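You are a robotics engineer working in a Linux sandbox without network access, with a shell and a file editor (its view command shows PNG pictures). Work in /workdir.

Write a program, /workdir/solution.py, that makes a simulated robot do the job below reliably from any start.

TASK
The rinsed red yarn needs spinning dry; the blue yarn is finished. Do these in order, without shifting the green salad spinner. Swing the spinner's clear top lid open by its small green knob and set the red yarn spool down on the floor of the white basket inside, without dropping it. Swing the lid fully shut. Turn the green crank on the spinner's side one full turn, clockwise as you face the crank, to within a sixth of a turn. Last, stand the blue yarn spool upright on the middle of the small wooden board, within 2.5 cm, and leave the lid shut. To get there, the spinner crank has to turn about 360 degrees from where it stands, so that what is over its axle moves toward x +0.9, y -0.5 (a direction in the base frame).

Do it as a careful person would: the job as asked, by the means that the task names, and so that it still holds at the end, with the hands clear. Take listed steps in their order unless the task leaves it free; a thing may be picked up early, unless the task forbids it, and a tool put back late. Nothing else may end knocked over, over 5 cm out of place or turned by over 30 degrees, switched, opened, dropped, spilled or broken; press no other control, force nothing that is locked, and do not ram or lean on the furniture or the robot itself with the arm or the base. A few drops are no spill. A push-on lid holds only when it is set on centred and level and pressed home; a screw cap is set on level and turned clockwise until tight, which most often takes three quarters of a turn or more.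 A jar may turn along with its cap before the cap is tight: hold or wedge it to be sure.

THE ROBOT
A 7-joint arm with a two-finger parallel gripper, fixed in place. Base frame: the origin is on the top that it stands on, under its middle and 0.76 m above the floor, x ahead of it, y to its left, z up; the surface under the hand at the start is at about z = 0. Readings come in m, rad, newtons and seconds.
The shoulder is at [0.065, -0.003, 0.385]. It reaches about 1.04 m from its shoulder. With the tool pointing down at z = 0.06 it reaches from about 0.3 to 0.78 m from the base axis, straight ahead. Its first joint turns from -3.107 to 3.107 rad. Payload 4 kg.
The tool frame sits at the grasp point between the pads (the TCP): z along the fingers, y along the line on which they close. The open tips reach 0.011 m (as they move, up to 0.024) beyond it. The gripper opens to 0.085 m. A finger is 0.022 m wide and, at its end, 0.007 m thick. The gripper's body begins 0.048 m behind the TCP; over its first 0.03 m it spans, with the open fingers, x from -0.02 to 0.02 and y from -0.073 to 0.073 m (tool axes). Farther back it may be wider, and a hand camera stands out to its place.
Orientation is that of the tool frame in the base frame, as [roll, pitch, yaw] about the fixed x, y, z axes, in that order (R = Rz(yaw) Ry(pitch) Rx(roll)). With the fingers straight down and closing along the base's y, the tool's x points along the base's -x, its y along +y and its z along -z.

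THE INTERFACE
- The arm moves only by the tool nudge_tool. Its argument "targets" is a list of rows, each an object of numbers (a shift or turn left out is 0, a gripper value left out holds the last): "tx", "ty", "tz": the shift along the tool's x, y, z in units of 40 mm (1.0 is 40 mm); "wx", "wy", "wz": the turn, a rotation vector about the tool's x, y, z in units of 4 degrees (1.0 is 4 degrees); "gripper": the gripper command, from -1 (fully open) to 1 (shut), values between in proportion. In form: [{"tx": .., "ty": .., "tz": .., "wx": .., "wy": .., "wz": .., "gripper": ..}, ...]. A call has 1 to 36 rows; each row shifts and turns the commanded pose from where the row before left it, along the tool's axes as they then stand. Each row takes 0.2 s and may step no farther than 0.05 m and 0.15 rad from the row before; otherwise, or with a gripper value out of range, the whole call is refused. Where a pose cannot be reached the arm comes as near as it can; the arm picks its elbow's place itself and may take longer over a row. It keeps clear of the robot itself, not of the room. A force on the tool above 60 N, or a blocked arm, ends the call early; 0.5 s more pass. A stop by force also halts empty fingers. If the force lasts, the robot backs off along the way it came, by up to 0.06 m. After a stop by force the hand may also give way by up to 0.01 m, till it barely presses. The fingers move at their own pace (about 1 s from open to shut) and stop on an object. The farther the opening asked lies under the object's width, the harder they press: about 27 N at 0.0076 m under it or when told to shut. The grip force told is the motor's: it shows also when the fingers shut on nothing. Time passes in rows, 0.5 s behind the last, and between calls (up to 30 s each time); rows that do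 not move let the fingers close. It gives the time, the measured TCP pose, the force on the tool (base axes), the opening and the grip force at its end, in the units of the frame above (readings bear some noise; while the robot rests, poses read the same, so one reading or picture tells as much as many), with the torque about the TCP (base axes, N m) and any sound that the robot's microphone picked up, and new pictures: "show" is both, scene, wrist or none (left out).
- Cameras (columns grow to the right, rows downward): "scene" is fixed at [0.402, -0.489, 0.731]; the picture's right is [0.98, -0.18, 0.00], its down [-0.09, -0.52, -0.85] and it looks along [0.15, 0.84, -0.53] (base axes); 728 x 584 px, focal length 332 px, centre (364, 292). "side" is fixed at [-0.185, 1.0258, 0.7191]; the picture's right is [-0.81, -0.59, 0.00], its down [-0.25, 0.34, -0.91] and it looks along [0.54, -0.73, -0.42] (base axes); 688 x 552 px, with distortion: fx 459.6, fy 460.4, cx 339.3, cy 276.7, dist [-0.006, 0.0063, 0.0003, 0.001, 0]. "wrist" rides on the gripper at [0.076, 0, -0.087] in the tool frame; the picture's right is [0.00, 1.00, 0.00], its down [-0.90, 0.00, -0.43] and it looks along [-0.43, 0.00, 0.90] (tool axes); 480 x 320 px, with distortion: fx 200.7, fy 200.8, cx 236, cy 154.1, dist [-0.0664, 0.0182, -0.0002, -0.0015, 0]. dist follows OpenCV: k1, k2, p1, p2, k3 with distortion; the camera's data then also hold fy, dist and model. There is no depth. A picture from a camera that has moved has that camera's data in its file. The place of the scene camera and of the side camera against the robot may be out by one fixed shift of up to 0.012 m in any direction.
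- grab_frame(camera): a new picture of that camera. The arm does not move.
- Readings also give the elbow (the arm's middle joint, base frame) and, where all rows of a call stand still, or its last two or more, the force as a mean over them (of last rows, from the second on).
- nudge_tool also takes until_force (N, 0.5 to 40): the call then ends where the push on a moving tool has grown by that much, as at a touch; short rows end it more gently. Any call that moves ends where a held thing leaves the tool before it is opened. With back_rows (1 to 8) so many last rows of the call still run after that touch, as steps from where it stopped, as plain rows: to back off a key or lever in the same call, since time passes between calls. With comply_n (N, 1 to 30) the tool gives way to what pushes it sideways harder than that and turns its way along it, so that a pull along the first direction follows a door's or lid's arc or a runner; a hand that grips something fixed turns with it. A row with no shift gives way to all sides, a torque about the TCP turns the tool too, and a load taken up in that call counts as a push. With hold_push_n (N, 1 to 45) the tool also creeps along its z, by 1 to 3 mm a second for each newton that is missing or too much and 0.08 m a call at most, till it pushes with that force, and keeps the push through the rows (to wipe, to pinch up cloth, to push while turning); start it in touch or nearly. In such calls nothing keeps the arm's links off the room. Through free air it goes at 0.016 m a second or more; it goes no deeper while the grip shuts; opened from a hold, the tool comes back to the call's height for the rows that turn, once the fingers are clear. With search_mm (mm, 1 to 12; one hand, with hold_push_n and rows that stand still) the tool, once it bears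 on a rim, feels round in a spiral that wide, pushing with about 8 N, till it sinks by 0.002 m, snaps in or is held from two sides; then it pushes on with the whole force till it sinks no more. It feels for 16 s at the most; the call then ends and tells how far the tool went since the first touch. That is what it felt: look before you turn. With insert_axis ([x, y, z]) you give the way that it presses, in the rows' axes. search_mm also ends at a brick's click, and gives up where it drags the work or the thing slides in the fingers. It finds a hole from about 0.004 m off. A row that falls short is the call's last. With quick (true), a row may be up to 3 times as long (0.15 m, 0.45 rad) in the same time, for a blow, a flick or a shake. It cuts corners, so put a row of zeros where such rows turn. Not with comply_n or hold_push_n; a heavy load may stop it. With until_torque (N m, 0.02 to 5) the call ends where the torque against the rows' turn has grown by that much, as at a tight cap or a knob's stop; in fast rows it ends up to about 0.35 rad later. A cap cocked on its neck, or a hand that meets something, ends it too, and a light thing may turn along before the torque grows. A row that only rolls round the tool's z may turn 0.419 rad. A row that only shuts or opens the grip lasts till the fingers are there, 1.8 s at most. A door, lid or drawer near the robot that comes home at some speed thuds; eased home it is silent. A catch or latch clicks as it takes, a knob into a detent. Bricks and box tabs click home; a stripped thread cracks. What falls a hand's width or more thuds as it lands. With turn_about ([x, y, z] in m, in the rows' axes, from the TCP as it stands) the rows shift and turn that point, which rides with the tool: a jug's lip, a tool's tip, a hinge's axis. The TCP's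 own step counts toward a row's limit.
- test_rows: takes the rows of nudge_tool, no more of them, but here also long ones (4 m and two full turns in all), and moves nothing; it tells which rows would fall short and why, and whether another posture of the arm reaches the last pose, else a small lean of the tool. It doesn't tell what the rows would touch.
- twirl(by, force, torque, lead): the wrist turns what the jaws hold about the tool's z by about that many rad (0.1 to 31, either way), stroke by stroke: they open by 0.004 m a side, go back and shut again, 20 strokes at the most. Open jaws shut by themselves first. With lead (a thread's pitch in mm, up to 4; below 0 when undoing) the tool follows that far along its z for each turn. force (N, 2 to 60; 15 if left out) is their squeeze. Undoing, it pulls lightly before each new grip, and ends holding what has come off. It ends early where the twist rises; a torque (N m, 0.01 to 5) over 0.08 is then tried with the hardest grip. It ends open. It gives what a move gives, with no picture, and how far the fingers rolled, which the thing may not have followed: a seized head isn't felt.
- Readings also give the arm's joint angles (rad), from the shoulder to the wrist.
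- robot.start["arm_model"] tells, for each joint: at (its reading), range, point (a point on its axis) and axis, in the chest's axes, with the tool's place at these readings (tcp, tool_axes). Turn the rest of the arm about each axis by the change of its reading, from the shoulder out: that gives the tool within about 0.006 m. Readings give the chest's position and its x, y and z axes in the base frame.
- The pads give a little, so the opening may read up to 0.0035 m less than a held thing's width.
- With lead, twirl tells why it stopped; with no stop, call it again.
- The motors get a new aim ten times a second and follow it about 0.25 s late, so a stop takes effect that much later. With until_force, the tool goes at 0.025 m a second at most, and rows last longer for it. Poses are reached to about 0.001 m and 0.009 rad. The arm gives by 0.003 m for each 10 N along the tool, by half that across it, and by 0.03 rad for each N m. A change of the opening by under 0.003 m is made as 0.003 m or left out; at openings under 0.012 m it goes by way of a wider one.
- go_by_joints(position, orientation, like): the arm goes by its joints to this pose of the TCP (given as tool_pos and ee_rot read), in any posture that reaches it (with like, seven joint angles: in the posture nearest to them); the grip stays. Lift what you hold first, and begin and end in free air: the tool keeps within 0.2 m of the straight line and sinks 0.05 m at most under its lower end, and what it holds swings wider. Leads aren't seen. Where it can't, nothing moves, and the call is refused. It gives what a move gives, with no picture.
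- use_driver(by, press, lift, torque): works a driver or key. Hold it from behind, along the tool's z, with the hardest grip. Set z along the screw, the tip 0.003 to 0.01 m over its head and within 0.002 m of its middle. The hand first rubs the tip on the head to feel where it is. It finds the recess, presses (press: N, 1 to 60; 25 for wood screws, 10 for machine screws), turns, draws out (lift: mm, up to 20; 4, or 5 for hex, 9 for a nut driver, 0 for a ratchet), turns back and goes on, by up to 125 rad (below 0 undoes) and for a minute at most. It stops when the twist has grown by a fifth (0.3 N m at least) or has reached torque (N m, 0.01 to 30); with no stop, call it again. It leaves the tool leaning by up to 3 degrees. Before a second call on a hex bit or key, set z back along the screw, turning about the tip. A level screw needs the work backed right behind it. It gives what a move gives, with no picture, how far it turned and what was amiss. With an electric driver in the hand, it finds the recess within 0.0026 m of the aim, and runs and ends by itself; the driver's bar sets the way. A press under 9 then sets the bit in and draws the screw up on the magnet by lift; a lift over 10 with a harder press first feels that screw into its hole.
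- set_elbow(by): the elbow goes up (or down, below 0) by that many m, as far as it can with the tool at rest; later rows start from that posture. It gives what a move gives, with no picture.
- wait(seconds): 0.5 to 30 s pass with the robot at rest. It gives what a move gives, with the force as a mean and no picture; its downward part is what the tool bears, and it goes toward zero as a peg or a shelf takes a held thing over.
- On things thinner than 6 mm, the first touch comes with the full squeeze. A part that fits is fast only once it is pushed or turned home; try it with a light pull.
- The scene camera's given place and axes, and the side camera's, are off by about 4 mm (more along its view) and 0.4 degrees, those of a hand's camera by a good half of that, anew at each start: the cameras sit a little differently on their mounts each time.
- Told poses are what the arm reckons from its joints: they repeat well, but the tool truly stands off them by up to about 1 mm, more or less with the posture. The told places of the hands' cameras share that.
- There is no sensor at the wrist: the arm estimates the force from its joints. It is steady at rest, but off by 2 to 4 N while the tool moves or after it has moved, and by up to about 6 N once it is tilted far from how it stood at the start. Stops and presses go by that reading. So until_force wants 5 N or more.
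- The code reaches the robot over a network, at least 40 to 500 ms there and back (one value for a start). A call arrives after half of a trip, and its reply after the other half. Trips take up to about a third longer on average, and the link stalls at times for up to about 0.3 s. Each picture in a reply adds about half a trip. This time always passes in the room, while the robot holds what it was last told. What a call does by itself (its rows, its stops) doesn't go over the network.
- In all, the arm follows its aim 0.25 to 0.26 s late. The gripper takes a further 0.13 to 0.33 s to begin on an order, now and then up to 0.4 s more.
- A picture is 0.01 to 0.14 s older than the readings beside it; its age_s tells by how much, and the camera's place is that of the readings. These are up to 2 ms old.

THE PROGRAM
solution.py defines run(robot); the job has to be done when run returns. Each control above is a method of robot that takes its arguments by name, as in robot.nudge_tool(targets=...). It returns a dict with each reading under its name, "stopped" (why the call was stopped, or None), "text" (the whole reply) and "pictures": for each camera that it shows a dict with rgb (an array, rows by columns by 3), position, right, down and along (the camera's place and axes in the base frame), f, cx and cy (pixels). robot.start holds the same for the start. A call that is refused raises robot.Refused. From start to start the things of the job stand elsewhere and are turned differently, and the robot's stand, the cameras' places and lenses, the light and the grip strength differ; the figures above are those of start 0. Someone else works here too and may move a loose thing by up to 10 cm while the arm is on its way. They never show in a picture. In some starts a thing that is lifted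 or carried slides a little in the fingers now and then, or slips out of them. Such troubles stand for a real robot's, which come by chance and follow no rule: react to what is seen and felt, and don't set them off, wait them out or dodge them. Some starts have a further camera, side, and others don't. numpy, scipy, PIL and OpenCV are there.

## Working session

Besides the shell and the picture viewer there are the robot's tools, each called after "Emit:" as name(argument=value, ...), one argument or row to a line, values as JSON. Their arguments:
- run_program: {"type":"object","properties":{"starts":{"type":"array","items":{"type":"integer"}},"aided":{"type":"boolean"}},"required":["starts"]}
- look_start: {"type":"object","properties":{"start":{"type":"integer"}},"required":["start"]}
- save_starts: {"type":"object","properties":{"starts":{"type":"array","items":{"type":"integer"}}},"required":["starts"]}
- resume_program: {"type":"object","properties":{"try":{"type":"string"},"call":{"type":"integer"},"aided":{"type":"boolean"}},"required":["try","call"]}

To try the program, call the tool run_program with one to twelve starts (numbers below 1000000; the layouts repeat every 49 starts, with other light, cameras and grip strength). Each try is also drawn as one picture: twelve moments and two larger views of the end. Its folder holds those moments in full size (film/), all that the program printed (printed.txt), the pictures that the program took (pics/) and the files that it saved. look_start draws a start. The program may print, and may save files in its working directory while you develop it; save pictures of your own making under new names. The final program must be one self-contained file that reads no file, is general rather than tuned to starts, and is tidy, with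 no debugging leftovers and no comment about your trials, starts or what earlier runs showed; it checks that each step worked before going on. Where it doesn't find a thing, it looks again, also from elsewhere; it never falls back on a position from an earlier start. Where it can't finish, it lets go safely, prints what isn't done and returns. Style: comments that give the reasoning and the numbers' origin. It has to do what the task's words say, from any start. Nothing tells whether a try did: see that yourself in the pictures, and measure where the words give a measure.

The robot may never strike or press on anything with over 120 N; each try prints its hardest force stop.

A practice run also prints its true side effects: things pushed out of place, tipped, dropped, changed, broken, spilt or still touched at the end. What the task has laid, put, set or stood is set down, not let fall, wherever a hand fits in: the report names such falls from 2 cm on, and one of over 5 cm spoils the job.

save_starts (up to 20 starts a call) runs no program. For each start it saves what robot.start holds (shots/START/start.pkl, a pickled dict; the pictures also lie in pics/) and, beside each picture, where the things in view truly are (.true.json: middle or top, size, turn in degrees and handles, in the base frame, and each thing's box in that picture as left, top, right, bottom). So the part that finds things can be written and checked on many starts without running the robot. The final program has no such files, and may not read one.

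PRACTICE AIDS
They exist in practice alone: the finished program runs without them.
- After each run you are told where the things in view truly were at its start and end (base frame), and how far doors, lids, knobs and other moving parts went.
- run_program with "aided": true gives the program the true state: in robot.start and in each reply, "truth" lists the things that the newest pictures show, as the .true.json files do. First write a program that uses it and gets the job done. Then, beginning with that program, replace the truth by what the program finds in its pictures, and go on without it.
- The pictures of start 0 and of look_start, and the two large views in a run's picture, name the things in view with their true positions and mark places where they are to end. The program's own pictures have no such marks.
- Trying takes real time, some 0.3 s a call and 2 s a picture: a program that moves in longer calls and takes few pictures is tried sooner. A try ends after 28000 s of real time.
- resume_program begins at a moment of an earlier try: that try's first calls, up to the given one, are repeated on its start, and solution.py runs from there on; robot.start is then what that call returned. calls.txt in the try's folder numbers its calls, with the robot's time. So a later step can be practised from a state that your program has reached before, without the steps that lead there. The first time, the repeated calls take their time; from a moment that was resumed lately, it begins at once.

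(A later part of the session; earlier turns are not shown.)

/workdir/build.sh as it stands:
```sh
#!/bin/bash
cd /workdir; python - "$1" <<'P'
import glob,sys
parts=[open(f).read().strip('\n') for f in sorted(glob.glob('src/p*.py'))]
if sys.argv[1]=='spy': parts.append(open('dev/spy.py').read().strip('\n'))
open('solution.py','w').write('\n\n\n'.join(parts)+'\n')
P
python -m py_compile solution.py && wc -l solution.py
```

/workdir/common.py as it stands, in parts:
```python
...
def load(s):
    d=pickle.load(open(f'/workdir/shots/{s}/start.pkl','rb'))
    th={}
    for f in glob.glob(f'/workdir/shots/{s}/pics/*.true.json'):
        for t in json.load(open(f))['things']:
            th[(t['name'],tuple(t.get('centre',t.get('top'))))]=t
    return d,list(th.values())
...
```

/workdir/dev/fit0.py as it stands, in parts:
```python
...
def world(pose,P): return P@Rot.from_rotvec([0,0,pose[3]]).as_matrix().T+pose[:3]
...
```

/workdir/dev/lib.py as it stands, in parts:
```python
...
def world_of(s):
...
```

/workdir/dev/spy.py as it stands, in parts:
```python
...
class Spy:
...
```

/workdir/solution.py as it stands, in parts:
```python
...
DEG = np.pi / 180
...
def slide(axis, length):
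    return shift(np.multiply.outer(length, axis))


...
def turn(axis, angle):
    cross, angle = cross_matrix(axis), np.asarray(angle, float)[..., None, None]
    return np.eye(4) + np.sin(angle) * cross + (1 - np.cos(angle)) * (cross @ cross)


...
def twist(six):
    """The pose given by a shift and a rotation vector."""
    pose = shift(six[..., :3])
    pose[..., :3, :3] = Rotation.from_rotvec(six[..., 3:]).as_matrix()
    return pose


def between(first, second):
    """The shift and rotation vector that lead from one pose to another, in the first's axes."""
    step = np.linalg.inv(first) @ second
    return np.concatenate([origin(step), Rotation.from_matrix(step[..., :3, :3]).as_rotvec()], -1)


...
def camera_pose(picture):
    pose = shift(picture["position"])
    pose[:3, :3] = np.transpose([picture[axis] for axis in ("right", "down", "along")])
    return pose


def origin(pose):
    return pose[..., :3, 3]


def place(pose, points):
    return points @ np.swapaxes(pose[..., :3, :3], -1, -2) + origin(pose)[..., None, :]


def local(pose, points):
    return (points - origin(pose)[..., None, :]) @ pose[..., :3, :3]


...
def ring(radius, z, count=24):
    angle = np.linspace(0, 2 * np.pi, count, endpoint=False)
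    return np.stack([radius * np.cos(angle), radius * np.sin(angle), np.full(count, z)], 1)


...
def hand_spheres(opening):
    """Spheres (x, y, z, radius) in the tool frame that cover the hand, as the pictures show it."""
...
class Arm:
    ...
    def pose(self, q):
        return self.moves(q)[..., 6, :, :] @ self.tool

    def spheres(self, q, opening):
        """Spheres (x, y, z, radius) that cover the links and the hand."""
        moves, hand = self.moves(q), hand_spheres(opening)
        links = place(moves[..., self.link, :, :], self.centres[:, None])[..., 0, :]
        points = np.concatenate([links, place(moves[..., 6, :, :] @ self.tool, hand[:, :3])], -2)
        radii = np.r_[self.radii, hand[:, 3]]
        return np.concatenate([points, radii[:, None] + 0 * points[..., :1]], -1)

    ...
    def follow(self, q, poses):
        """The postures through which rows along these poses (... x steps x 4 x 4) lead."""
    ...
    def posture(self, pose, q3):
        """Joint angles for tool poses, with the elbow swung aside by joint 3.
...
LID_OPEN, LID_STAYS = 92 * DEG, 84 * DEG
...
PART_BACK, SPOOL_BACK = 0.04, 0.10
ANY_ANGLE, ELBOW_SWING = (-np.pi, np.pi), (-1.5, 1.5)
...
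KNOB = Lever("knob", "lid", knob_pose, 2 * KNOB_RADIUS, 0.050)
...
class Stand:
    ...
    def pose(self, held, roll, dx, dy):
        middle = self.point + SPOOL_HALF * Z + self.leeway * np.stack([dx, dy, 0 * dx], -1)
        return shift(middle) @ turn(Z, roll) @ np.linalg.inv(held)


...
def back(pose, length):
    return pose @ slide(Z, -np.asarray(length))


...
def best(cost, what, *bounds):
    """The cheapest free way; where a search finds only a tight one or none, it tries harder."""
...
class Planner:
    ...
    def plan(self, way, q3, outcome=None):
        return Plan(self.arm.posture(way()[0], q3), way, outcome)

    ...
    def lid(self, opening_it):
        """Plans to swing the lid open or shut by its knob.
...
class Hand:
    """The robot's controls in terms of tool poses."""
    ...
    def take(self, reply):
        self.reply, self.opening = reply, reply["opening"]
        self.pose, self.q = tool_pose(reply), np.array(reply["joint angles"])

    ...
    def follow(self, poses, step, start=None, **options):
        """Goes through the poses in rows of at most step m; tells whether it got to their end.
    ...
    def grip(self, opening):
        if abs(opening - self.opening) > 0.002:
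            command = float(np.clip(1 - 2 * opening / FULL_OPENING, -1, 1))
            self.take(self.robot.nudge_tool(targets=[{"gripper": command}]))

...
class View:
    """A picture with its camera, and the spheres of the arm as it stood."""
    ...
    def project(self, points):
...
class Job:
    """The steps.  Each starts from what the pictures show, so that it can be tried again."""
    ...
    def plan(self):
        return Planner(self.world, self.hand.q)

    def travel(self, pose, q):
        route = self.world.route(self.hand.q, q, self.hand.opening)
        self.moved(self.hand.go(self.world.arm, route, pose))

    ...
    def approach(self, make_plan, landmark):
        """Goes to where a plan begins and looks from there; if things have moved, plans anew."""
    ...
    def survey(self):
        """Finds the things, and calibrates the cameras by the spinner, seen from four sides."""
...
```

```bash
cd /workdir && ls runs | head -30; for r in runs/00[1-5]_*; do echo == $r; head -c 1800 $r/printed.txt; done | cut -c1-220 | head -120; cat dev/probe1.py | head -60; cat common.py
```

```text
003_start7
004_start2
005_start2
006_start2
007_start1
007_start2
008_start1
008_start2
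009_start1
009_start10
009_start23
009_start31
010_start23
011_start10
012_start0
012_start3
013_start1
013_start2
013_start4
013_start5
013_start7
013_start8
014_start0
014_start1
014_start10
014_start11
014_start12
014_start13
014_start2
014_start3
== runs/003_start7
[{'name': 'spinner lid', 'centre': [0.443, 0.219, 0.246], 'handles': [[0.489, 0.144, 0.262]], 'moves': 'turns', 'axis': [-0.85, -0.52, 0.0], 'pivot': [0.371, 0.336, 0.244], 'now': -0.0, 'shut_open': [0.0, 95.0]}, {'name'
every row is in reach
go t 5.4 p [0.4879 0.1457 0.4113] err [-0.6487  0.9657 -0.7   ] rot 0.007 F [-0.1, -0.1, -0.8] T [-0.06, 0.03, 0.08] op 0.0851 0.1 q [ 0.328  0.351  0.002  1.41   0.003  1.386 -1.346] stop None
    ["joints allow a turn about the tool's z of: [1.92, -5.236]"]
go t 7.2 p [0.4891 0.144  0.3324] err [ 0.5513 -0.7343  0.4   ] rot 0.007 F [1.3, 0.1, 0.5] T [0.08, 0.14, -0.04] op 0.0851 0.0 q [ 0.319  0.403  0.003  1.593 -0.005  1.141 -1.335] stop None
    ["joints allow a turn about the tool's z of: [2.793, -5.411]"]
grip 0.050 t 9.0 p [0.4886 0.1445 0.3324]  F [1.6, 0.0, 0.2] T [0.08, 0.25, -0.02] op 0.0506 0.0 q [ 0.321  0.401  0.002  1.595 -0.005  1.14  -1.335] stop None
    ['mean force: [1.62, -0.02, 0.21]', "joints allow a turn about the tool's z of: [2.793, -5.411]"]
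go t 10.6 p [0.4889 0.1449 0.2739] err [ 0.3513  0.1657 -== runs/004_start2
go t 2.7 p [0.3485 0.4836 0.429 ] err [ 0.3817  0.6337 -0.    ] rot 0.004 F [-1.5, 1.6, 1.4] T [-0.27, -0.23, 0.0] op 0.0853 0.1 q [1.176 0.717 0.136 0.756 0.093 1.758 1.141] stop None
go t 5.7 p [0.335  0.502  0.1471] err [0.7671 0.0326 0.4303] rot 0.005 F [0.0, -0.6, 0.8] T [0.04, -0.06, 0.02] op 0.0853 0.0 q [1.225 0.949 0.129 1.23  0.08  1.065 1.012] stop None
grip 0.045 t 7.5 p [0.3344 0.5018 0.1467]  F [-0.6, -0.5, 1.0] T [0.08, -0.16, 0.01] op 0.0453 0.1 q [1.225 0.949 0.129 1.232 0.08  1.063 1.012] stop None
    ['mean force: [-0.58, -0.5, 1.02]']
go t 9.8 p [0.3486 0.4834 0.0339] err [ 1.0602 -0.3581 -0.0029] rot 0.005 F [0.1, 2.1, 0.8] T [-0.27, -0.06, -0.11] op 0.0453 0.0 q [1.187 1.115 0.115 1.292 0.099 0.836 0.998] stop None
grip 0.019 t 11.6 p [0.3482 0.4833 0.0345]  F [-0.6, 1.5, 1.0] T [-0.28, -0.04, -0.14] op 0.0217 4.3 q [1.187 1.114 0.115 1.293 0.099 0.836 0.998] stop None
    ['mean force: [-0.17, 1.85, 0.96]']
    [('spinner crank', 0.3, [0.358, 0.469, 0.045], [0.377, 0.443, 0.094], [0.59, -0.81, 0.0]), ('salad spinner', None, [0.458, 0.329, 0.125], None, None)]
go t 14.0 p [0.3615 0.4931 0.0358] err [ 0.3773 -0.584  -0.3177] rot 0.005 F [0.5, 0.4, 1.2] T [-0.11, -0.21, -0.09] op 0.0211 4.0 q [1.169 1.136 0.112 1.222 0.099 0.881 1.014] stop None
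    [('spinner crank', 14.0, [0.369, 0.477, 0.046], [0.378, 0.443, 0.094], [0.59, -0.81, 0.0]), ('salad spinner', None, [0.458, 0.329, 0.125], None, None)]
go t 15.5 p [0.374  0.503  0.0423] err [ 0.22    0.0664 -0.3113] rot 0.007 F [1.1, 2.5, -1.9] T [-0.23, -0.16, -0.17] op 0.0217 4.2 q [1.154 1.15  0.108 1.157 0.099 0.927 1.028] stop None
    [('spinner crank', 27.0, [0.379, 0.485, 0.05], [0.379, 0.445, 0.094], [0.58, -0.81, 0.0]), ('salad spinner', None, [0.459, 0.33, 0.125], None, None)]
go t 17.2 p [0.== runs/005_start2
go t 2.6 p [0.3487 0.4827 0.429 ] err [ 0.5817 -0.2663 -0.    ] rot 0.002 F [-0.9, 0.5, 0.5] T [-0.22, -0.19, 0.02] op 0.0853 0.1 q [1.164 0.714 0.105 0.763 0.113 1.754 1.134] stop None
go t 5.4 p [0.3344 0.5019 0.1474] err [ 0.1671 -0.0674  0.7303] rot 0.004 F [0.5, -0.1, 0.8] T [-0.06, 0.04, -0.04] op 0.0853 0.1 q [1.218 0.948 0.115 1.234 0.093 1.061 1.007] stop None
grip 0.040 t 7.2 p [0.3348 0.5014 0.147 ]  F [-1.3, 0.4, 1.7] T [-0.12, -0.17, 0.02] op 0.04 0.0 q [1.216 0.948 0.115 1.236 0.094 1.059 1.009] stop None
    ['mean force: [-0.94, 0.38, 1.36]']
go t 9.5 p [0.3496 0.4852 0.0344] err [0.7063 0.4526 0.7928] rot 0.004 F [-0.6, 0.2, 0.4] T [0.05, -0.2, 0.02] op 0.04 0.1 q [1.068 1.356 0.047 0.731 0.002 1.454 1.187] stop None
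grip 0.017 t 11.8 p [0.3492 0.4846 0.0338]  F [0.0, 0.4, 1.0] T [-0.02, -0.09, -0.01] op 0.0217 20.6 q [1.07  1.353 0.047 0.74  0.002 1.445 1.185] stop None
    ['mean force: [-0.19, 0.31, 0.88]']
go t 14.3 p [0.3805 0.5072 0.049 ] err [ 0.5804 -0.2203  0.1857] rot 0.006 F [-3.6, 1.0, -0.5] T [-0.01, -0.25, -0.21] op 0.0217 20.4 q [1.382 1.059 0.342 1.534 0.155 0.401 0.789] stop None
grip 0.036 t 15.6 p [0.3805 0.5072 0.049 ]  F [-2.7, 1.2, -0.4] T [-0.19, -0.36, -0.23] op 0.036 0.1 q [1.382 1.059 0.342 1.534 0.155 0.401 0.789] stop None
    ['mean force: [-2.84, 1.15, -0.36]']
go t 18.1 p [0.3832 0.5091 0.0491] err [ 0.5726 -0.299   0.2857] rot 0.002 F [-0.4, 0.6, 0.8] T [-0.05, -0.08, 0.0] op 0.036 0.1 q [1.033 1.492 0.031 0.349 0.023 1.698 1.208] stop None
    [('r lid', -0.0, [0.352, 0.249, 0.244], [0.59, -0.81, 0.0]), ('crank', 39.4, [0.378, 0.443, 0.094], [0.59, -0.81, 0.0])]
grip 0.017 t 20.2 p [0.3832 0.5091 0.0489]  F [0.2, 1.5, 0.9] T [-0.09, -0.06, 0.03] op 0.0211 20.1 q [1.035 1.492 0.031 0.346 0.023 1.7   1.208] stop None
    [

import pickle
np.set_printoptions(precision=3,suppress=True,linewidth=200)
def run(robot):
    print(list(robot.start))
    S=int(open('/workdir/dev/probe_start').read())
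    d=pickle.load(open(f'/workdir/shots/{S}/start.pkl','rb'))
    hand=Hand(robot); w=World(Arm(d))
    L=pickle.load(open(f'/workdir/runs/009_start{S}/shots.pkl','rb'))
    th=[t for n,tag,r in L if any(t['name']=='spinner lid' for t in r['truth']) and any(t['name']=='spinner crank' for t in r['truth']) for t in [r['truth']]][-1]
    lid=[t for t in th if t['name']=='spinner lid'][0]; cr=[t for t in th if t['name']=='spinner crank'][0]
    la,ca=lid['now']*DEG,cr['now']*DEG
    A=np.array([HINGE,origin(knob_pose(la)@slide(Z,-.012)),[.142,0,0],origin(handle_pose(ca)@slide(Z,-.0295))])[:,:2]@[1,1j]
    B=np.array([lid['pivot'],lid['handles'][0],cr['pivot'],cr['handles'][0]])[:,:2]@[1,1j]
    yaw=np.angle(((B-B.mean())*(A-A.mean()).conj()).sum()); o=B.mean()-np.exp(1j*yaw)*A.mean()
    w.things['spinner']=shift([o.real,o.imag,lid['pivot'][2]-.244])@turn(Z,yaw); w.crank={23:286,10:95}[S]*DEG
    print('tip',origin(w.spinner@handle_pose(w.crank))-w.arm.shoulder)
    st,q,end=Planner(w,hand.q).crank(2*np.pi-w.crank); goal=back(w.spinner@st[0],PART_BACK)
    r=w.route(hand.q,q,opening=hand.opening); print(r)
    way = np.vstack([np.linspace(a, b, 2 + int(abs(b - a)[:6].max() / 0.6))[1:] for a, b in zip(r, r[1:])])
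    for q in way:
        pose=w.arm.pose(q); angles = Rotation.from_matrix(pose[:3, :3]).as_euler("xyz")
        try:
            hand.take(robot.go_by_joints(position=origin(pose).tolist(),orientation=angles.tolist(), like=q.tolist())); print('ok',q,hand.q)
        except robot.Refused as e:
            print('refused',q,origin(pose),e)
            P=np.array([hand.pose,*w.arm.pose(np.linspace(hand.q,q,12)[1:])])
            rows=between(P[:-1],P[1:])/Hand.ROW_UNITS; rows=[dict(zip(Hand.ROW_KEYS,r)) for r in rows.tolist()]
            print(robot.test_rows(targets=rows)['text'][:700])
            print(hand.follow(P[1:],.02),hand.q,hand.reply['text'][-300:])
    if S==23:
        print(hand.follow([back(hand.pose,.05)],.02))
import pickle,json,numpy as np,glob
def load(s):
    d=pickle.load(open(f'/workdir/shots/{s}/start.pkl','rb'))
    th={}
    for f in glob.glob(f'/workdir/shots/{s}/pics/*.true.json'):
        for t in json.load(open(f))['things']:
            th[(t['name'],tuple(t.get('centre',t.get('top'))))]=t
    return d,list(th.values())
def proj(cam,P):
    P=np.atleast_2d(P)-cam['position']
    z=P@cam['along']; x=P@cam['right']/z; y=P@cam['down']/z
    if 'dist' in cam:
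        k1,k2,p1,p2,k3=cam['dist']; r2=x*x+y*y; k=1+k1*r2+k2*r2**2+k3*r2**3
        x,y=x*k+2*p1*x*y+p2*(r2+2*x*x),y*k+p1*(r2+2*y*y)+2*p2*x*y
    return np.stack([cam['cx']+cam['f']*x,cam['cy']+cam.get('fy',cam['f'])*y],1)
def ortho(cam,z,x0,x1,y0,y1,res):
    import cv2
    X,Y=np.meshgrid(np.arange(x0,x1,res),np.arange(y1,y0,-res))
    uv=proj(cam,np.stack([X.ravel(),Y.ravel(),np.full(X.size,z)],1)).astype(np.float32)
    return cv2.remap(cam['rgb'],uv[:,0].reshape(X.shape),uv[:,1].reshape(X.shape),cv2.INTER_CUBIC)
```

```bash
cd /workdir && cat > dev/probe2.py <<'E'


def lid_now(r):
    return [t['now'] for t in r.get('truth',[]) if t['name']=='spinner lid']
def run(robot):
    global LID_OPEN,LID_STAYS
    real=robot; robot=Spy(robot); job=Job(robot); hand=job.hand
    if hand.q[5]<0:
        print('flipped',hand.q); arm=job.world.arm
        for q in (hand.q+[-.3,0,0,0,0,0,0], hand.q+[0,.2,0,0,0,0,0], hand.q+[0,0,0,0,0,.5,0],np.array([1.5,0.3,0,1.05,0,1.8,0])):
            P=arm.pose(q); a=Rotation.from_matrix(P[:3,:3]).as_euler('xyz')
            six=between(hand.pose,P)/Hand.ROW_UNITS
            print('test',real.test_rows(targets=[dict(zip(Hand.ROW_KEYS,six.tolist()))])['text'][:600])
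        for c in ('side','scene'): real.grab_frame(camera=c)
        q=np.array([1.5,0.3,0,1.05,0,1.8,0]); P=arm.pose(q); a=Rotation.from_matrix(P[:3,:3]).as_euler('xyz')
        try: r=robot.go_by_joints(position=origin(P).tolist(),orientation=a.tolist(),like=q.tolist()); print(r['text'])
        except robot.Refused as e: print('refused',e)
        return
    job.survey()
    for goal in (83,81,79,76,72,60):
        LID_OPEN=goal*DEG; LID_STAYS=LID_OPEN-2*DEG
        hand.grip(KNOB.passing)
        way,_=job.approach(lambda:job.plan.lid(True),'spinner')
        hand.follow(way[:2],0.01); hand.grip(0.018); hand.follow(way[2:],0.015,way[1])
        r=robot.grab_frame(camera='scene'); t0=r.get('t',hand.reply['t']); out=[('held',lid_now(r))]
        r=robot.nudge_tool(targets=[{'gripper':1-2*0.04/0.085}],show='scene'); hand.take(r); out.append((round(r['t']-t0,2),lid_now(r)))
        for i in range(5):
            r=robot.grab_frame(camera='scene'); out.append((r.get('t'),lid_now(r)))
        robot.wait(seconds=5); r=robot.grab_frame(camera='scene'); out.append(('later',lid_now(r)))
        print(goal,out,flush=True)
        hand.grip(KNOB.passing); hand.follow([back(hand.pose,PART_BACK)],0.015)
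        job.world.lid=(lid_now(r) or [0])[0]*DEG
E
./build.sh spy && cat dev/probe2.py >> solution.py
```

```text
1462 solution.py
```

Emit:
run_program(
  starts=[46,2,47],
  aided=true,
)

```text
start 46: the program ran to its end; ended at 1 s after 7 calls; force stops 0; side effects: none; picture: runs/028_start46/film.png
truly, at the start (base frame, m): spinner lid middle [0.179, 0.765, 0.246], turned to -0.0 degrees (shut 0.0, open 95.0); yarn spool middle [0.451, 0.519, 0.045], turned 172.0 degrees; spinner crank middle [0.12, 0.601, 0.045], turned to -0.0 degrees (shut 0.0, open 360.0); yarn spool middle [0.088, 0.424, 0.045], turned -62.0 degrees; breakfast board middle [0.408, 0.386, 0.006], turned 76.0 degrees
truly, at the end (base frame, m): spinner lid middle [0.179, 0.765, 0.246], turned to -0.0 degrees (shut 0.0, open 95.0); yarn spool middle [0.451, 0.519, 0.045], turned 172.0 degrees; spinner crank middle [0.12, 0.601, 0.045], turned to -0.0 degrees (shut 0.0, open 360.0); yarn spool middle [0.088, 0.424, 0.045], turned -62.0 degrees; breakfast board middle [0.408, 0.386, 0.006], turned 76.0 degrees
truly, parts that move: spinner lid turns from 0 (shut) to 95 (open) degrees: -0 at the start, -0 to -0 on the way, -0 at the end; spinner crank turns from 0 (shut) to 360 (open) degrees: -0 at the start, -0 to -0 on the way, -0 at the end
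flipped [ 2.717  0.344  1.201  1.049  2.798 -1.941 -1.667]
test would fall short: row 1 (row 1: the arm would meet the robot's body; short by 0.04 m and 0.105 rad; another posture of the arm reaches the last pose)
test every row is in reach
test every row is in reach
test would fall short: row 1 (row 1: the arm would meet the robot's body; short by 0.095 m and 0.75 rad; another posture of the arm reaches the last pose)
refused it found no way there; nothing moved

start 2: the program ran to its end; ended at 284 s after 151 calls; force stops 0; side effects: none; picture: runs/028_start2/film.png
truly, at the start (base frame, m): spinner lid middle [0.463, 0.33, 0.246], turned to -0.0 degrees (shut 0.0, open 95.0); yarn spool middle [0.751, 0.036, 0.045], turned 35.0 degrees; spinner basket top [0.461, 0.328, 0.119], turned 126.0 degrees; spinner crank middle [0.358, 0.469, 0.045], turned to -0.0 degrees (shut 0.0, open 360.0); yarn spool middle [0.365, -0.078, 0.045], turned 34.0 degrees; breakfast board middle [0.653, -0.274, 0.006], turned 62.0 degrees
truly, at the end (base frame, m): spinner lid middle [0.46, 0.329, 0.246], turned to -0.0 degrees (shut 0.0, open 95.0); yarn spool middle [0.751, 0.036, 0.045], turned 35.0 degrees; spinner basket top [0.458, 0.328, 0.119], turned 126.0 degrees; spinner crank middle [0.356, 0.469, 0.045], turned to 0.0 degrees (shut 0.0, open 360.0); yarn spool middle [0.365, -0.078, 0.045], turned 34.0 degrees; breakfast board middle [0.653, -0.274, 0.006], turned 62.0 degrees; spinner basket middle [0.458, 0.328, 0.146], turned to 0.0 degrees (shut 0.0, open 360.0); salad spinner middle [0.454, 0.328, 0.125], turned 126.0 degrees
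truly, parts that move: spinner lid turns from 0 (shut) to 95 (open) degrees: -0 at the start, -0 to 83.7 on the way, -0 at the end; spinner crank turns from 0 (shut) to 360 (open) degrees: -0 at the start, -0 to -0 on the way, 0 at the end; spinner basket turns from 0 (shut) to 360 (open) degrees: -0 at the start, -0 to -0 on the way, 0 at the end; spinner basket turns from 0 (shut) to 360 (open) degrees: 0 at the start, 0 to 0 on the way, 0 at the end; spinner basket turns from 0 (shut) to 360 (open) degrees: 0 at the start, 0 to 0 on the way, 0 at the end; spinner basket turns from 0 (shut) to 360 (open) degrees: 0 at the start, 0 to 0 on the way, 0 at the end
83 [('held', [83.6]), (2.3, [83.7]), (None, [83.7]), (None, [83.7]), (None, [83.7]), (None, [83.7]), (None, [83.7]), ('later', [83.7])]
81 [('held', [81.0]), (2.5, [-0.0]), (None, [-0.0]), (None, [-0.0]), (None, [-0.0]), (None, [-0.0]), (None, [-0.0]), ('later', [-0.0])]
79 [('held', [79.6]), (2.3, [21.0]), (None, [-0.0]), (None, [-0.0]), (None, [-0.0]), (None, [-0.0]), (None, [-0.0]), ('later', [-0.0])]
76 [('held', [76.3]), (2.2, [0.1]), (None, [-0.0]), (None, [-0.0]), (None, [-0.0]), (None, [-0.0]), (None, [-0.0]), ('later', [-0.0])]
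72 [('held', [72.5]), (2.2, [-0.0]), (None, [-0.0]), (None, [-0.0]), (None, [-0.0]), (None, [-0.0]), (None, [-0.0]), ('later', [-0.0])]
60 [('held', [60.6]), (1.9, [-0.0]), (None, [-0.0]), (None, [-0.0]), (None, [-0.0]), (None, [-0.0]), (None, [-0.0]), ('later', [-0.0])]

start 47: the program ran to its end; ended at 238 s after 146 calls; force stops 0; side effects: none; picture: runs/028_start47/film.png
truly, at the start (base frame, m): spinner lid middle [0.482, 0.342, 0.246], turned to -0.0 degrees (shut 0.0, open 95.0); yarn spool middle [0.609, 0.081, 0.045], turned -156.0 degrees; spinner basket top [0.48, 0.34, 0.119], turned 124.0 degrees; spinner crank middle [0.383, 0.485, 0.045], turned to -0.0 degrees (shut 0.0, open 360.0); yarn spool middle [0.425, 0.029, 0.045], turned -139.0 degrees; breakfast board middle [0.696, -0.163, 0.006], turned 87.0 degrees
truly, at the end (base frame, m): spinner lid middle [0.484, 0.339, 0.246], turned to -0.0 degrees (shut 0.0, open 95.0); yarn spool middle [0.609, 0.081, 0.045], turned -156.0 degrees; spinner basket top [0.482, 0.337, 0.119], turned 124.0 degrees; spinner crank middle [0.385, 0.482, 0.045], turned to 0.0 degrees (shut 0.0, open 360.0); yarn spool middle [0.425, 0.029, 0.045], turned -139.0 degrees; breakfast board middle [0.696, -0.163, 0.006], turned 87.0 degrees; spinner basket middle [0.482, 0.337, 0.146], turned to 0.0 degrees (shut 0.0, open 360.0); salad spinner middle [0.478, 0.338, 0.125], turned 124.0 degrees
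truly, parts that move: spinner lid turns from 0 (shut) to 95 (open) degrees: -0 at the start, -0 to 83.2 on the way, -0 at the end; spinner crank turns from 0 (shut) to 360 (open) degrees: -0 at the start, -0 to -0 on the way, 0 at the end; spinner basket turns from 0 (shut) to 360 (open) degrees: -0 at the start, -0 to -0 on the way, -0 at the end; spinner basket turns from 0 (shut) to 360 (open) degrees: 0 at the start, 0 to 0 on the way, 0 at the end; spinner basket turns from 0 (shut) to 360 (open) degrees: 0 at the start, 0 to 0 on the way, 0 at the end; spinner basket turns from 0 (shut) to 360 (open) degrees: 0 at the start, 0 to 0 on the way, 0 at the end; spinner basket turns from 0 (shut) to 360 (open) degrees: 0 at the start, 0 to 0 on the way, 0 at the end
83 [('held', [83.2]), (1.7, [83.2]), (None, [83.2]), (None, [83.2]), (None, [83.2]), (None, [83.2]), (None, [83.2]), ('later', [83.2])]
81 [('held', [81.2]), (1.9, [81.2]), (None, [81.2]), (None, [81.2]), (None, [81.2]), (None, [81.2]), (None, [81.2]), ('later', [81.2])]
79 [('held', [79.2]), (1.5, [10.1]), (None, [-0.0]), (None, [-0.0]), (None, [-0.0]), (None, [-0.0]), (None, [-0.0]), ('later', [-0.0])]
76 [('held', [75.6]), (1.7, [0.0]), (None, [-0.0]), (None, [-0.0]), (None, [-0.0]), (None, [-0.0]), (None, [-0.0]), ('later', [-0.0])]
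72 [('held', [72.1]), (1.7, [-0.0]), (None, [-0.0]), (None, [-0.0]), (None, [-0.0]), (None, [-0.0]), (None, [-0.0]), ('later', [-0.0])]
60 [('held', [60.3]), (1.3, [-0.0]), (None, [-0.0]), (None, [-0.0]), (None, [-0.0]), (None, [-0.0]), (None, [-0.0]), ('later', [-0.0])]
```

View /workdir/shots/46/pics/000_side.png

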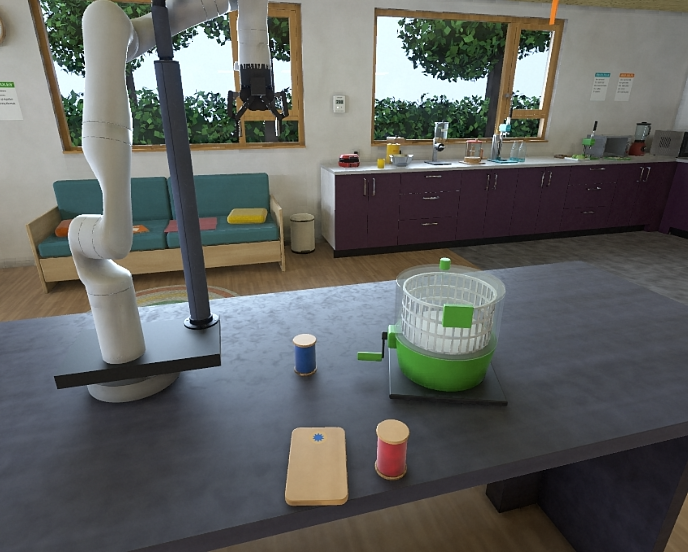

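```bash
cd /workdir && cp old/v7/solution_clean.py solution.py; cd dev; (python t_plan1.py ksc 38 44 40 > /tmp/a.txt 2>&1 &  python t_plan1.py ksc 45 46 37 > /tmp/b.txt 2>&1; wait; cat /tmp/a.txt /tmp/b.txt)
```

```text
38 27s !!!! the arm has no room to swing the lid [ 1.285  1.502 -1.886 -0.286  1.8    0.   ] 427 red q3 -11 tilt 37 2.9/1/3 !!!! the arm has no room to swing the lid [ 0.999  0.    -1.881  1.8    0.092  0.   ] 422 
     crank 55(79,1.2/2) 113(63,0.5/3) 173(61,0.2/3) 233(72,0.3/2) 293(66,0.3/2) 349(74,1.0/3) 360(78,0.6/3) blu q3 4 tilt 23 0.8/1/1
44 23s !!!! the arm has no room to swing the lid [-0.331  1.523  3.065  0.78   1.582 -0.002] 234 red q3 -21 tilt 24 3.0/1/2 !!!! the arm has no room to swing the lid [ 1.407  0.     3.116  1.592  0.802 -0.001] 204 
     crank 41(95,3.9/3) 84(94,2.5/2) 131(93,2.3/2) 175(88,2.4/2) 213(81,2.7/2) 253(84,2.6/2) 299(85,2.7/2) 324(76,3.5/2) 358(82,2.2/2) blu q3 -24 tilt 55 3.4/1/2
40 11s lid[-37  92  78  19  19] 2.9/2 red q3 16 tilt 22 3.1/1/3 lid[34  0  5 27 28] 2.8/3 
     crank 59(76,2.3/2) 108(78,2.4/2) 167(-72,2.4/2) 224(-76,2.3/2) 277(79,2.6/2) 306(85,3.2/2) 347(78,2.5/2) 360(76,1.8/1) blu q3 9 tilt 22 2.2/1/1
45 25s lid[13 91 -5 58 81] 4.0/2 red q3 -78 tilt 41 6.0/1/4 lid[ 3  0 -5 81 64] 3.8/2 
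     crank 44(79,2.7/2) 104(-58,1.6/2) 164(-40,1.4/2) 224(36,1.4/2) 284(62,1.5/2) 340(83,2.5/2) 360(74,1.9/2) blu q3 -22 tilt 44 2.9/1/1
46 8s lid[-40  91 -10  29  29] 2.0/2 red q3 -37 tilt 18 1.1/1/3 lid[-38   0  32  26  25] 1.8/3 
     crank 60(79,0.8/3) 120(-60,0.7/3) 180(74,0.5/3) 240(-77,0.6/3) 300(-61,0.7/3) 359(-68,1.0/3) blu q3 -10 tilt -11 0.5/1/1
37 8s lid[  -4   92 -128  -29  -29] 1.5/2 red q3 -27 tilt 14 0.9/1/3 lid[-32   0  23  18  21] 1.6/3 
     crank 60(68,0.8/3) 120(62,0.6/3) 180(83,0.6/3) 240(-60,0.7/2) 300(64,0.7/2) 360(59,0.6/3) blu q3 -7 tilt -5 0.5/1/1
```

```bash
cd /workdir && cat dev/overlay2.py | head -40; cat dev/crop.py; cat dev/t_plate.py | head -30
```

```text
from t_cal import *
run=sys.argv[1]; L=shots(run); w,e,r=mk(L[0][2],['scene','wrist','side']); G=groups(L[:16],e,['scene','wrist','side']); V=[]
for g in G[:5]: V+=g; e.calibrate(V)
out=[]
for m,t,rep in L:
    if 'wrist' in rep['pictures']: continue
    e.hand.take(rep); v=e.views(rep['pictures'])[0]; S=w.arm.spheres(e.hand.q,e.hand.opening)[14:19]
    ax=w.arm.moves(e.hand.q)[5][:3,:3]@w.arm.axes[5]; d=S[2,:3]-origin(v.pose); dist=norm(d); d/=dist
    P=v.project(S[:,:3]); z=local(v.pose,S[:,:3]); c=(P[2]*4).astype(int)
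    if abs(ax@d)>.25 or not(250<c[0]<v.picture['rgb'].shape[1]*4-250 and 250<c[1]<v.picture['rgb'].shape[0]*4-250): continue
    im=cv2.resize(v.picture['rgb'],None,fx=4,fy=4,interpolation=cv2.INTER_CUBIC)
    for p,s,zz,col in zip(P,S,z,[(0,0,0),(255,0,0),(255,0,0),(0,0,255),(0,0,255)]): cv2.circle(im,tuple((p*4+1.5).astype(int)),int(4*v.picture['f']*s[3]/zz[2]),col,1)
    out.append(im[c[1]-220:c[1]+220,c[0]-220:c[0]+220])
print(len(out)); out=[out[i] for i in np.linspace(0,len(out)-1,6).astype(int)]
Image.fromarray(np.vstack([np.hstack(out[i:i+3]) for i in range(0,len(out),3)])).save('/tmp/ov.png')
from t_cal import *
run=sys.argv[1]; L=shots(run); P=np.array(eval(sys.argv[2])); w,e,r=mk(L[0][2],['scene','wrist','side']); rows=[]
for n in map(int,sys.argv[3:]):
    row=[]
    for m,t,rep in L:
        if n<m<=n+int(__import__("os").environ.get("K",3)):
            e.hand.take(rep); v=e.views(rep['pictures'])[0]; c=v.project(P[None])[0].astype(int); h=int(.1*v.picture['f']/local(v.pose,P[None])[0,2])
            H,W=v.picture['rgb'].shape[:2]; c=np.clip(c,0,[W,H]); h=int(np.clip(h,20,150))
            def cut(im): return cv2.resize(np.pad(im,[(300,300),(300,300),(0,0)])[c[1]+300-h:c[1]+300+h,c[0]+300-h:c[0]+300+h],(240,240),interpolation=cv2.INTER_NEAREST)
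            s=np.stack([v.strength["wood"],v.strength["red"]+v.strength["green"],v.strength["blue"]],-1)
            row+=[cut(v.picture['rgb']),cut((s*3).clip(0,255).astype(np.uint8))]
    rows.append(np.hstack(row))
Image.fromarray(np.vstack(rows)).save('/tmp/crop.png')
import sys; sys.path.insert(0,'/workdir/dev')
from t_plan0 import *
from common import proj
from PIL import Image
ims=[]
for s,c in [(32,'side'),(32,'scene'),(23,'side'),(23,'scene'),(6,'side'),(6,'scene')]:
    d,w=world_of(s); cam=d['pictures'][c]; ctr=np.array([.1,.15,.1])
    print(s,w.arm.shoulder,cam['position'])
    u=proj(cam,ctr)[0]; h=cam['f']*.33/((ctr-cam['position'])@cam['along']); k=300/h
    M=np.array([[k,0,300-k*u[0]],[0,k,300-k*u[1]]]); im=cv2.warpAffine(cam['rgb'],M,(600,600),flags=cv2.INTER_CUBIC)
    for q in proj(cam,box((-0.15,0.062),(-0.14,0.22),(-0.32,-0.283))+w.arm.shoulder)@M[:,:2].T+M[:,2]: cv2.circle(im,(int(q[0]),int(q[1])),3,(255,0,0),-1)
    ims.append(im)
Image.fromarray(np.vstack([np.hstack(ims[0::2]),np.hstack(ims[1::2])])).save('pics/a.png')
```

```bash
cd /workdir && cat > dev/probe3.py <<'E'


def run(robot):
    robot=Spy(robot); job=Job(robot); hand=job.hand; w=job.world; arm=w.arm
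    job.survey(); out=[]
    cam=camera_pose(robot.start['pictures']['scene'])@twist(job.eyes.errors['scene'])
    hand.grip(0.026)
    for name,R in (('side',turn(X,90*DEG)),('side2',turn(X,90*DEG)@turn(Z,np.pi)),('front',turn(X,90*DEG)@turn(Z,90*DEG))):
        def tool(a): return cam@slide(Z,0.24)@turn(Z,a)@R@slide(Z,0.05)
        def cost(q3,a):
            q=arm.posture(tool(a),q3)[:,0]; return w.cost(q[:,None],.03)[:,0]+0.2*q3[:,0]**2
        q3,a=best(cost,'x',(-1.5,1.5),ANY_ANGLE); P=tool(a); job.travel(P,arm.posture(P,q3))
        p=robot.grab_frame(camera='scene')['pictures']['scene']; out.append((name,p,cam,hand.pose,hand.opening))
    pickle.dump(out,open('hand.pkl','wb'))
E
./build.sh spy && cat dev/probe3.py >> solution.py
cat > dev/t_mast.py <<'E'
from lib import *
from PIL import Image
ims=[]
for s,c in [(46,'side'),(46,'scene'),(45,'scene'),(45,'side'),(40,'scene'),(41,'side')]:
    d,w=world_of(s); v=View(c,d['pictures'][c],w.arm.spheres(w.arm.at,.085)); sh=w.arm.shoulder
    ctr=sh+[-.11,.165,.3]; u=v.project(ctr[None])[0]; h=v.picture['f']*.65/local(v.pose,ctr[None])[0,2]; k=450/h
    M=np.array([[k,0,200-k*u[0]],[0,k,450-k*u[1]]]); im=cv2.warpAffine(v.picture['rgb'],M,(400,900),flags=cv2.INTER_CUBIC)
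    for z in np.arange(-.3,.91,.1):
        cv2.polylines(im,[(v.project(ring(.028,z)+sh+[-.11,.165,0])@M[:,:2].T+M[:,2]).astype(np.int32)],True,(255,0,0),1)
    ims.append(im); print(s,c,v.picture['position'])
Image.fromarray(np.hstack(ims[:4])).save('/tmp/mast.png')
E
cd dev; python t_mast.py
```

```text
1462 solution.py
46 side [1.026 0.257 0.645]
46 scene [ 0.401 -0.637  0.734]
45 scene [ 0.401 -0.49   1.03 ]
45 side [ 1.526 -0.042  0.962]
40 scene [0.056 0.497 1.026]
41 side [1.388 0.047 0.564]
```

Emit:
run_program(
  starts=[0],
  aided=true,
)

```text
start 0: the program ran to its end; ended at 91 s after 38 calls; force stops 0; side effects: none; picture: runs/029_start0/film.png
truly, at the start (base frame, m): spinner lid middle [0.546, 0.037, 0.246], turned to -0.0 degrees (shut 0.0, open 95.0); yarn spool middle [0.399, 0.273, 0.045], turned 175.0 degrees; spinner basket top [0.549, 0.036, 0.119], turned -118.0 degrees; spinner crank middle [0.467, -0.118, 0.045], turned to -0.0 degrees (shut 0.0, open 360.0); yarn spool middle [0.62, 0.41, 0.045], turned -83.0 degrees; breakfast board middle [0.22, 0.535, 0.006], turned 134.0 degrees
truly, at the end (base frame, m): spinner lid middle [0.546, 0.037, 0.246], turned to -0.0 degrees (shut 0.0, open 95.0); yarn spool middle [0.399, 0.273, 0.045], turned 175.0 degrees; spinner crank middle [0.467, -0.118, 0.045], turned to -0.0 degrees (shut 0.0, open 360.0); yarn spool middle [0.62, 0.41, 0.045], turned -83.0 degrees; breakfast board middle [0.22, 0.535, 0.006], turned 134.0 degrees
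truly, parts that move: spinner lid turns from 0 (shut) to 95 (open) degrees: -0 at the start, -0 to -0 on the way, -0 at the end; spinner crank turns from 0 (shut) to 360 (open) degrees: -0 at the start, -0 to -0 on the way, -0 at the end; spinner basket turns from 0 (shut) to 360 (open) degrees: -0 at the start, -0 to -0 on the way, -0 at the end; spinner basket turns from 0 (shut) to 360 (open) degrees: -0 at the start, -0 to -0 on the way, -0 at the end
```

View /tmp/mast.png

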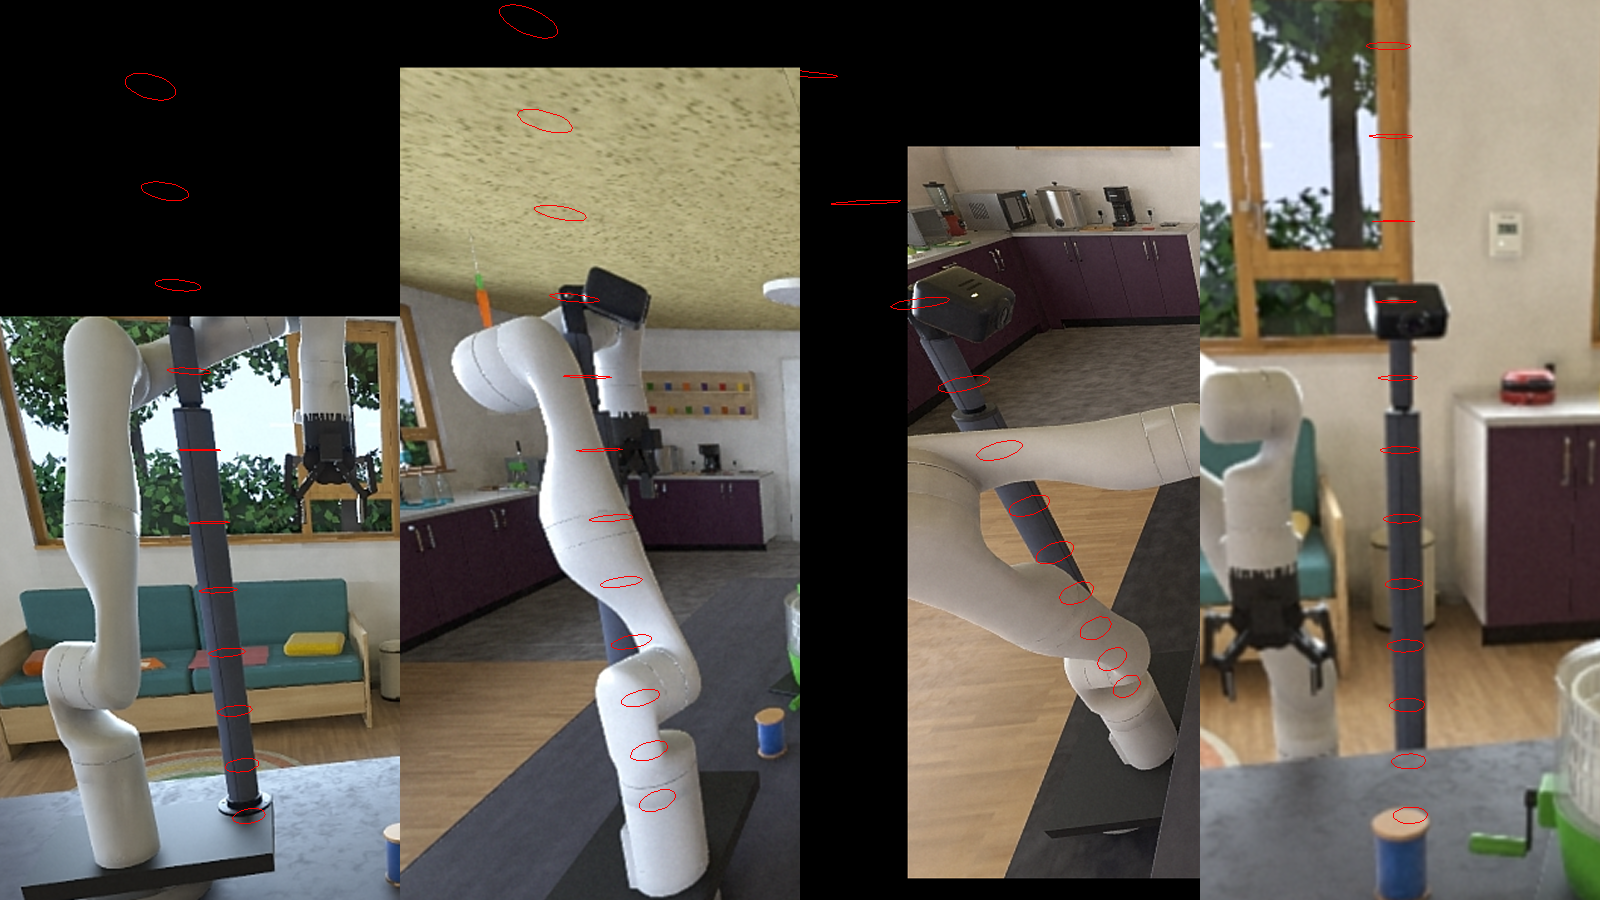

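```bash
cd /workdir && cp old/v7/solution_clean.py solution.py && cat > dev/t_prof.py <<'E'
from lib import *
import pickle
from PIL import Image
ims=[]
for name,p,cam,T,op in pickle.load(open('/workdir/runs/029_start0/hand.pkl','rb')):
    v=View('scene',p,np.zeros((1,4))); v.pose=cam
    # rectify into the tool plane that faces the camera
    a=0 if name.startswith('side') else 1; k=3000
    U,Zs=np.meshgrid(np.arange(-.09,.09,1/k),np.arange(-.24,.04,1/k)); P=np.zeros(U.shape+(3,)); P[...,a]=U; P[...,2]=Zs
    uv=v.project(place(T,P.reshape(-1,3))).reshape(U.shape+(2,)).astype(np.float32)
    im=cv2.remap(p['rgb'],uv[...,0],uv[...,1],cv2.INTER_CUBIC); im=(255*(im/255.)**.55).astype(np.uint8)
    for s in hand_spheres(op):
        c=local(cam,place(T,s[None,:3]))[0]; c0=local(cam,origin(T)[None])[0]; o=local(T,origin(cam)[None])[0]; t=o[1-a]/(o[1-a]-s[1-a]); w=o+t*(s[:3]-o)
        cv2.circle(im,(int((w[a]+.09)*k),int((w[2]+.24)*k)),int(s[3]*k*t),(255,0,0),1)
    for z in np.arange(-.24,.04,.02): cv2.putText(im,'%d'%round(z*1000),(0,int((z+.24)*k)),0,.4,(255,255,0))
    ims.append(im)
Image.fromarray(np.hstack(ims)).save('/tmp/prof.png')
E
cd dev; python t_prof.py
```

```text
(no output)
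```

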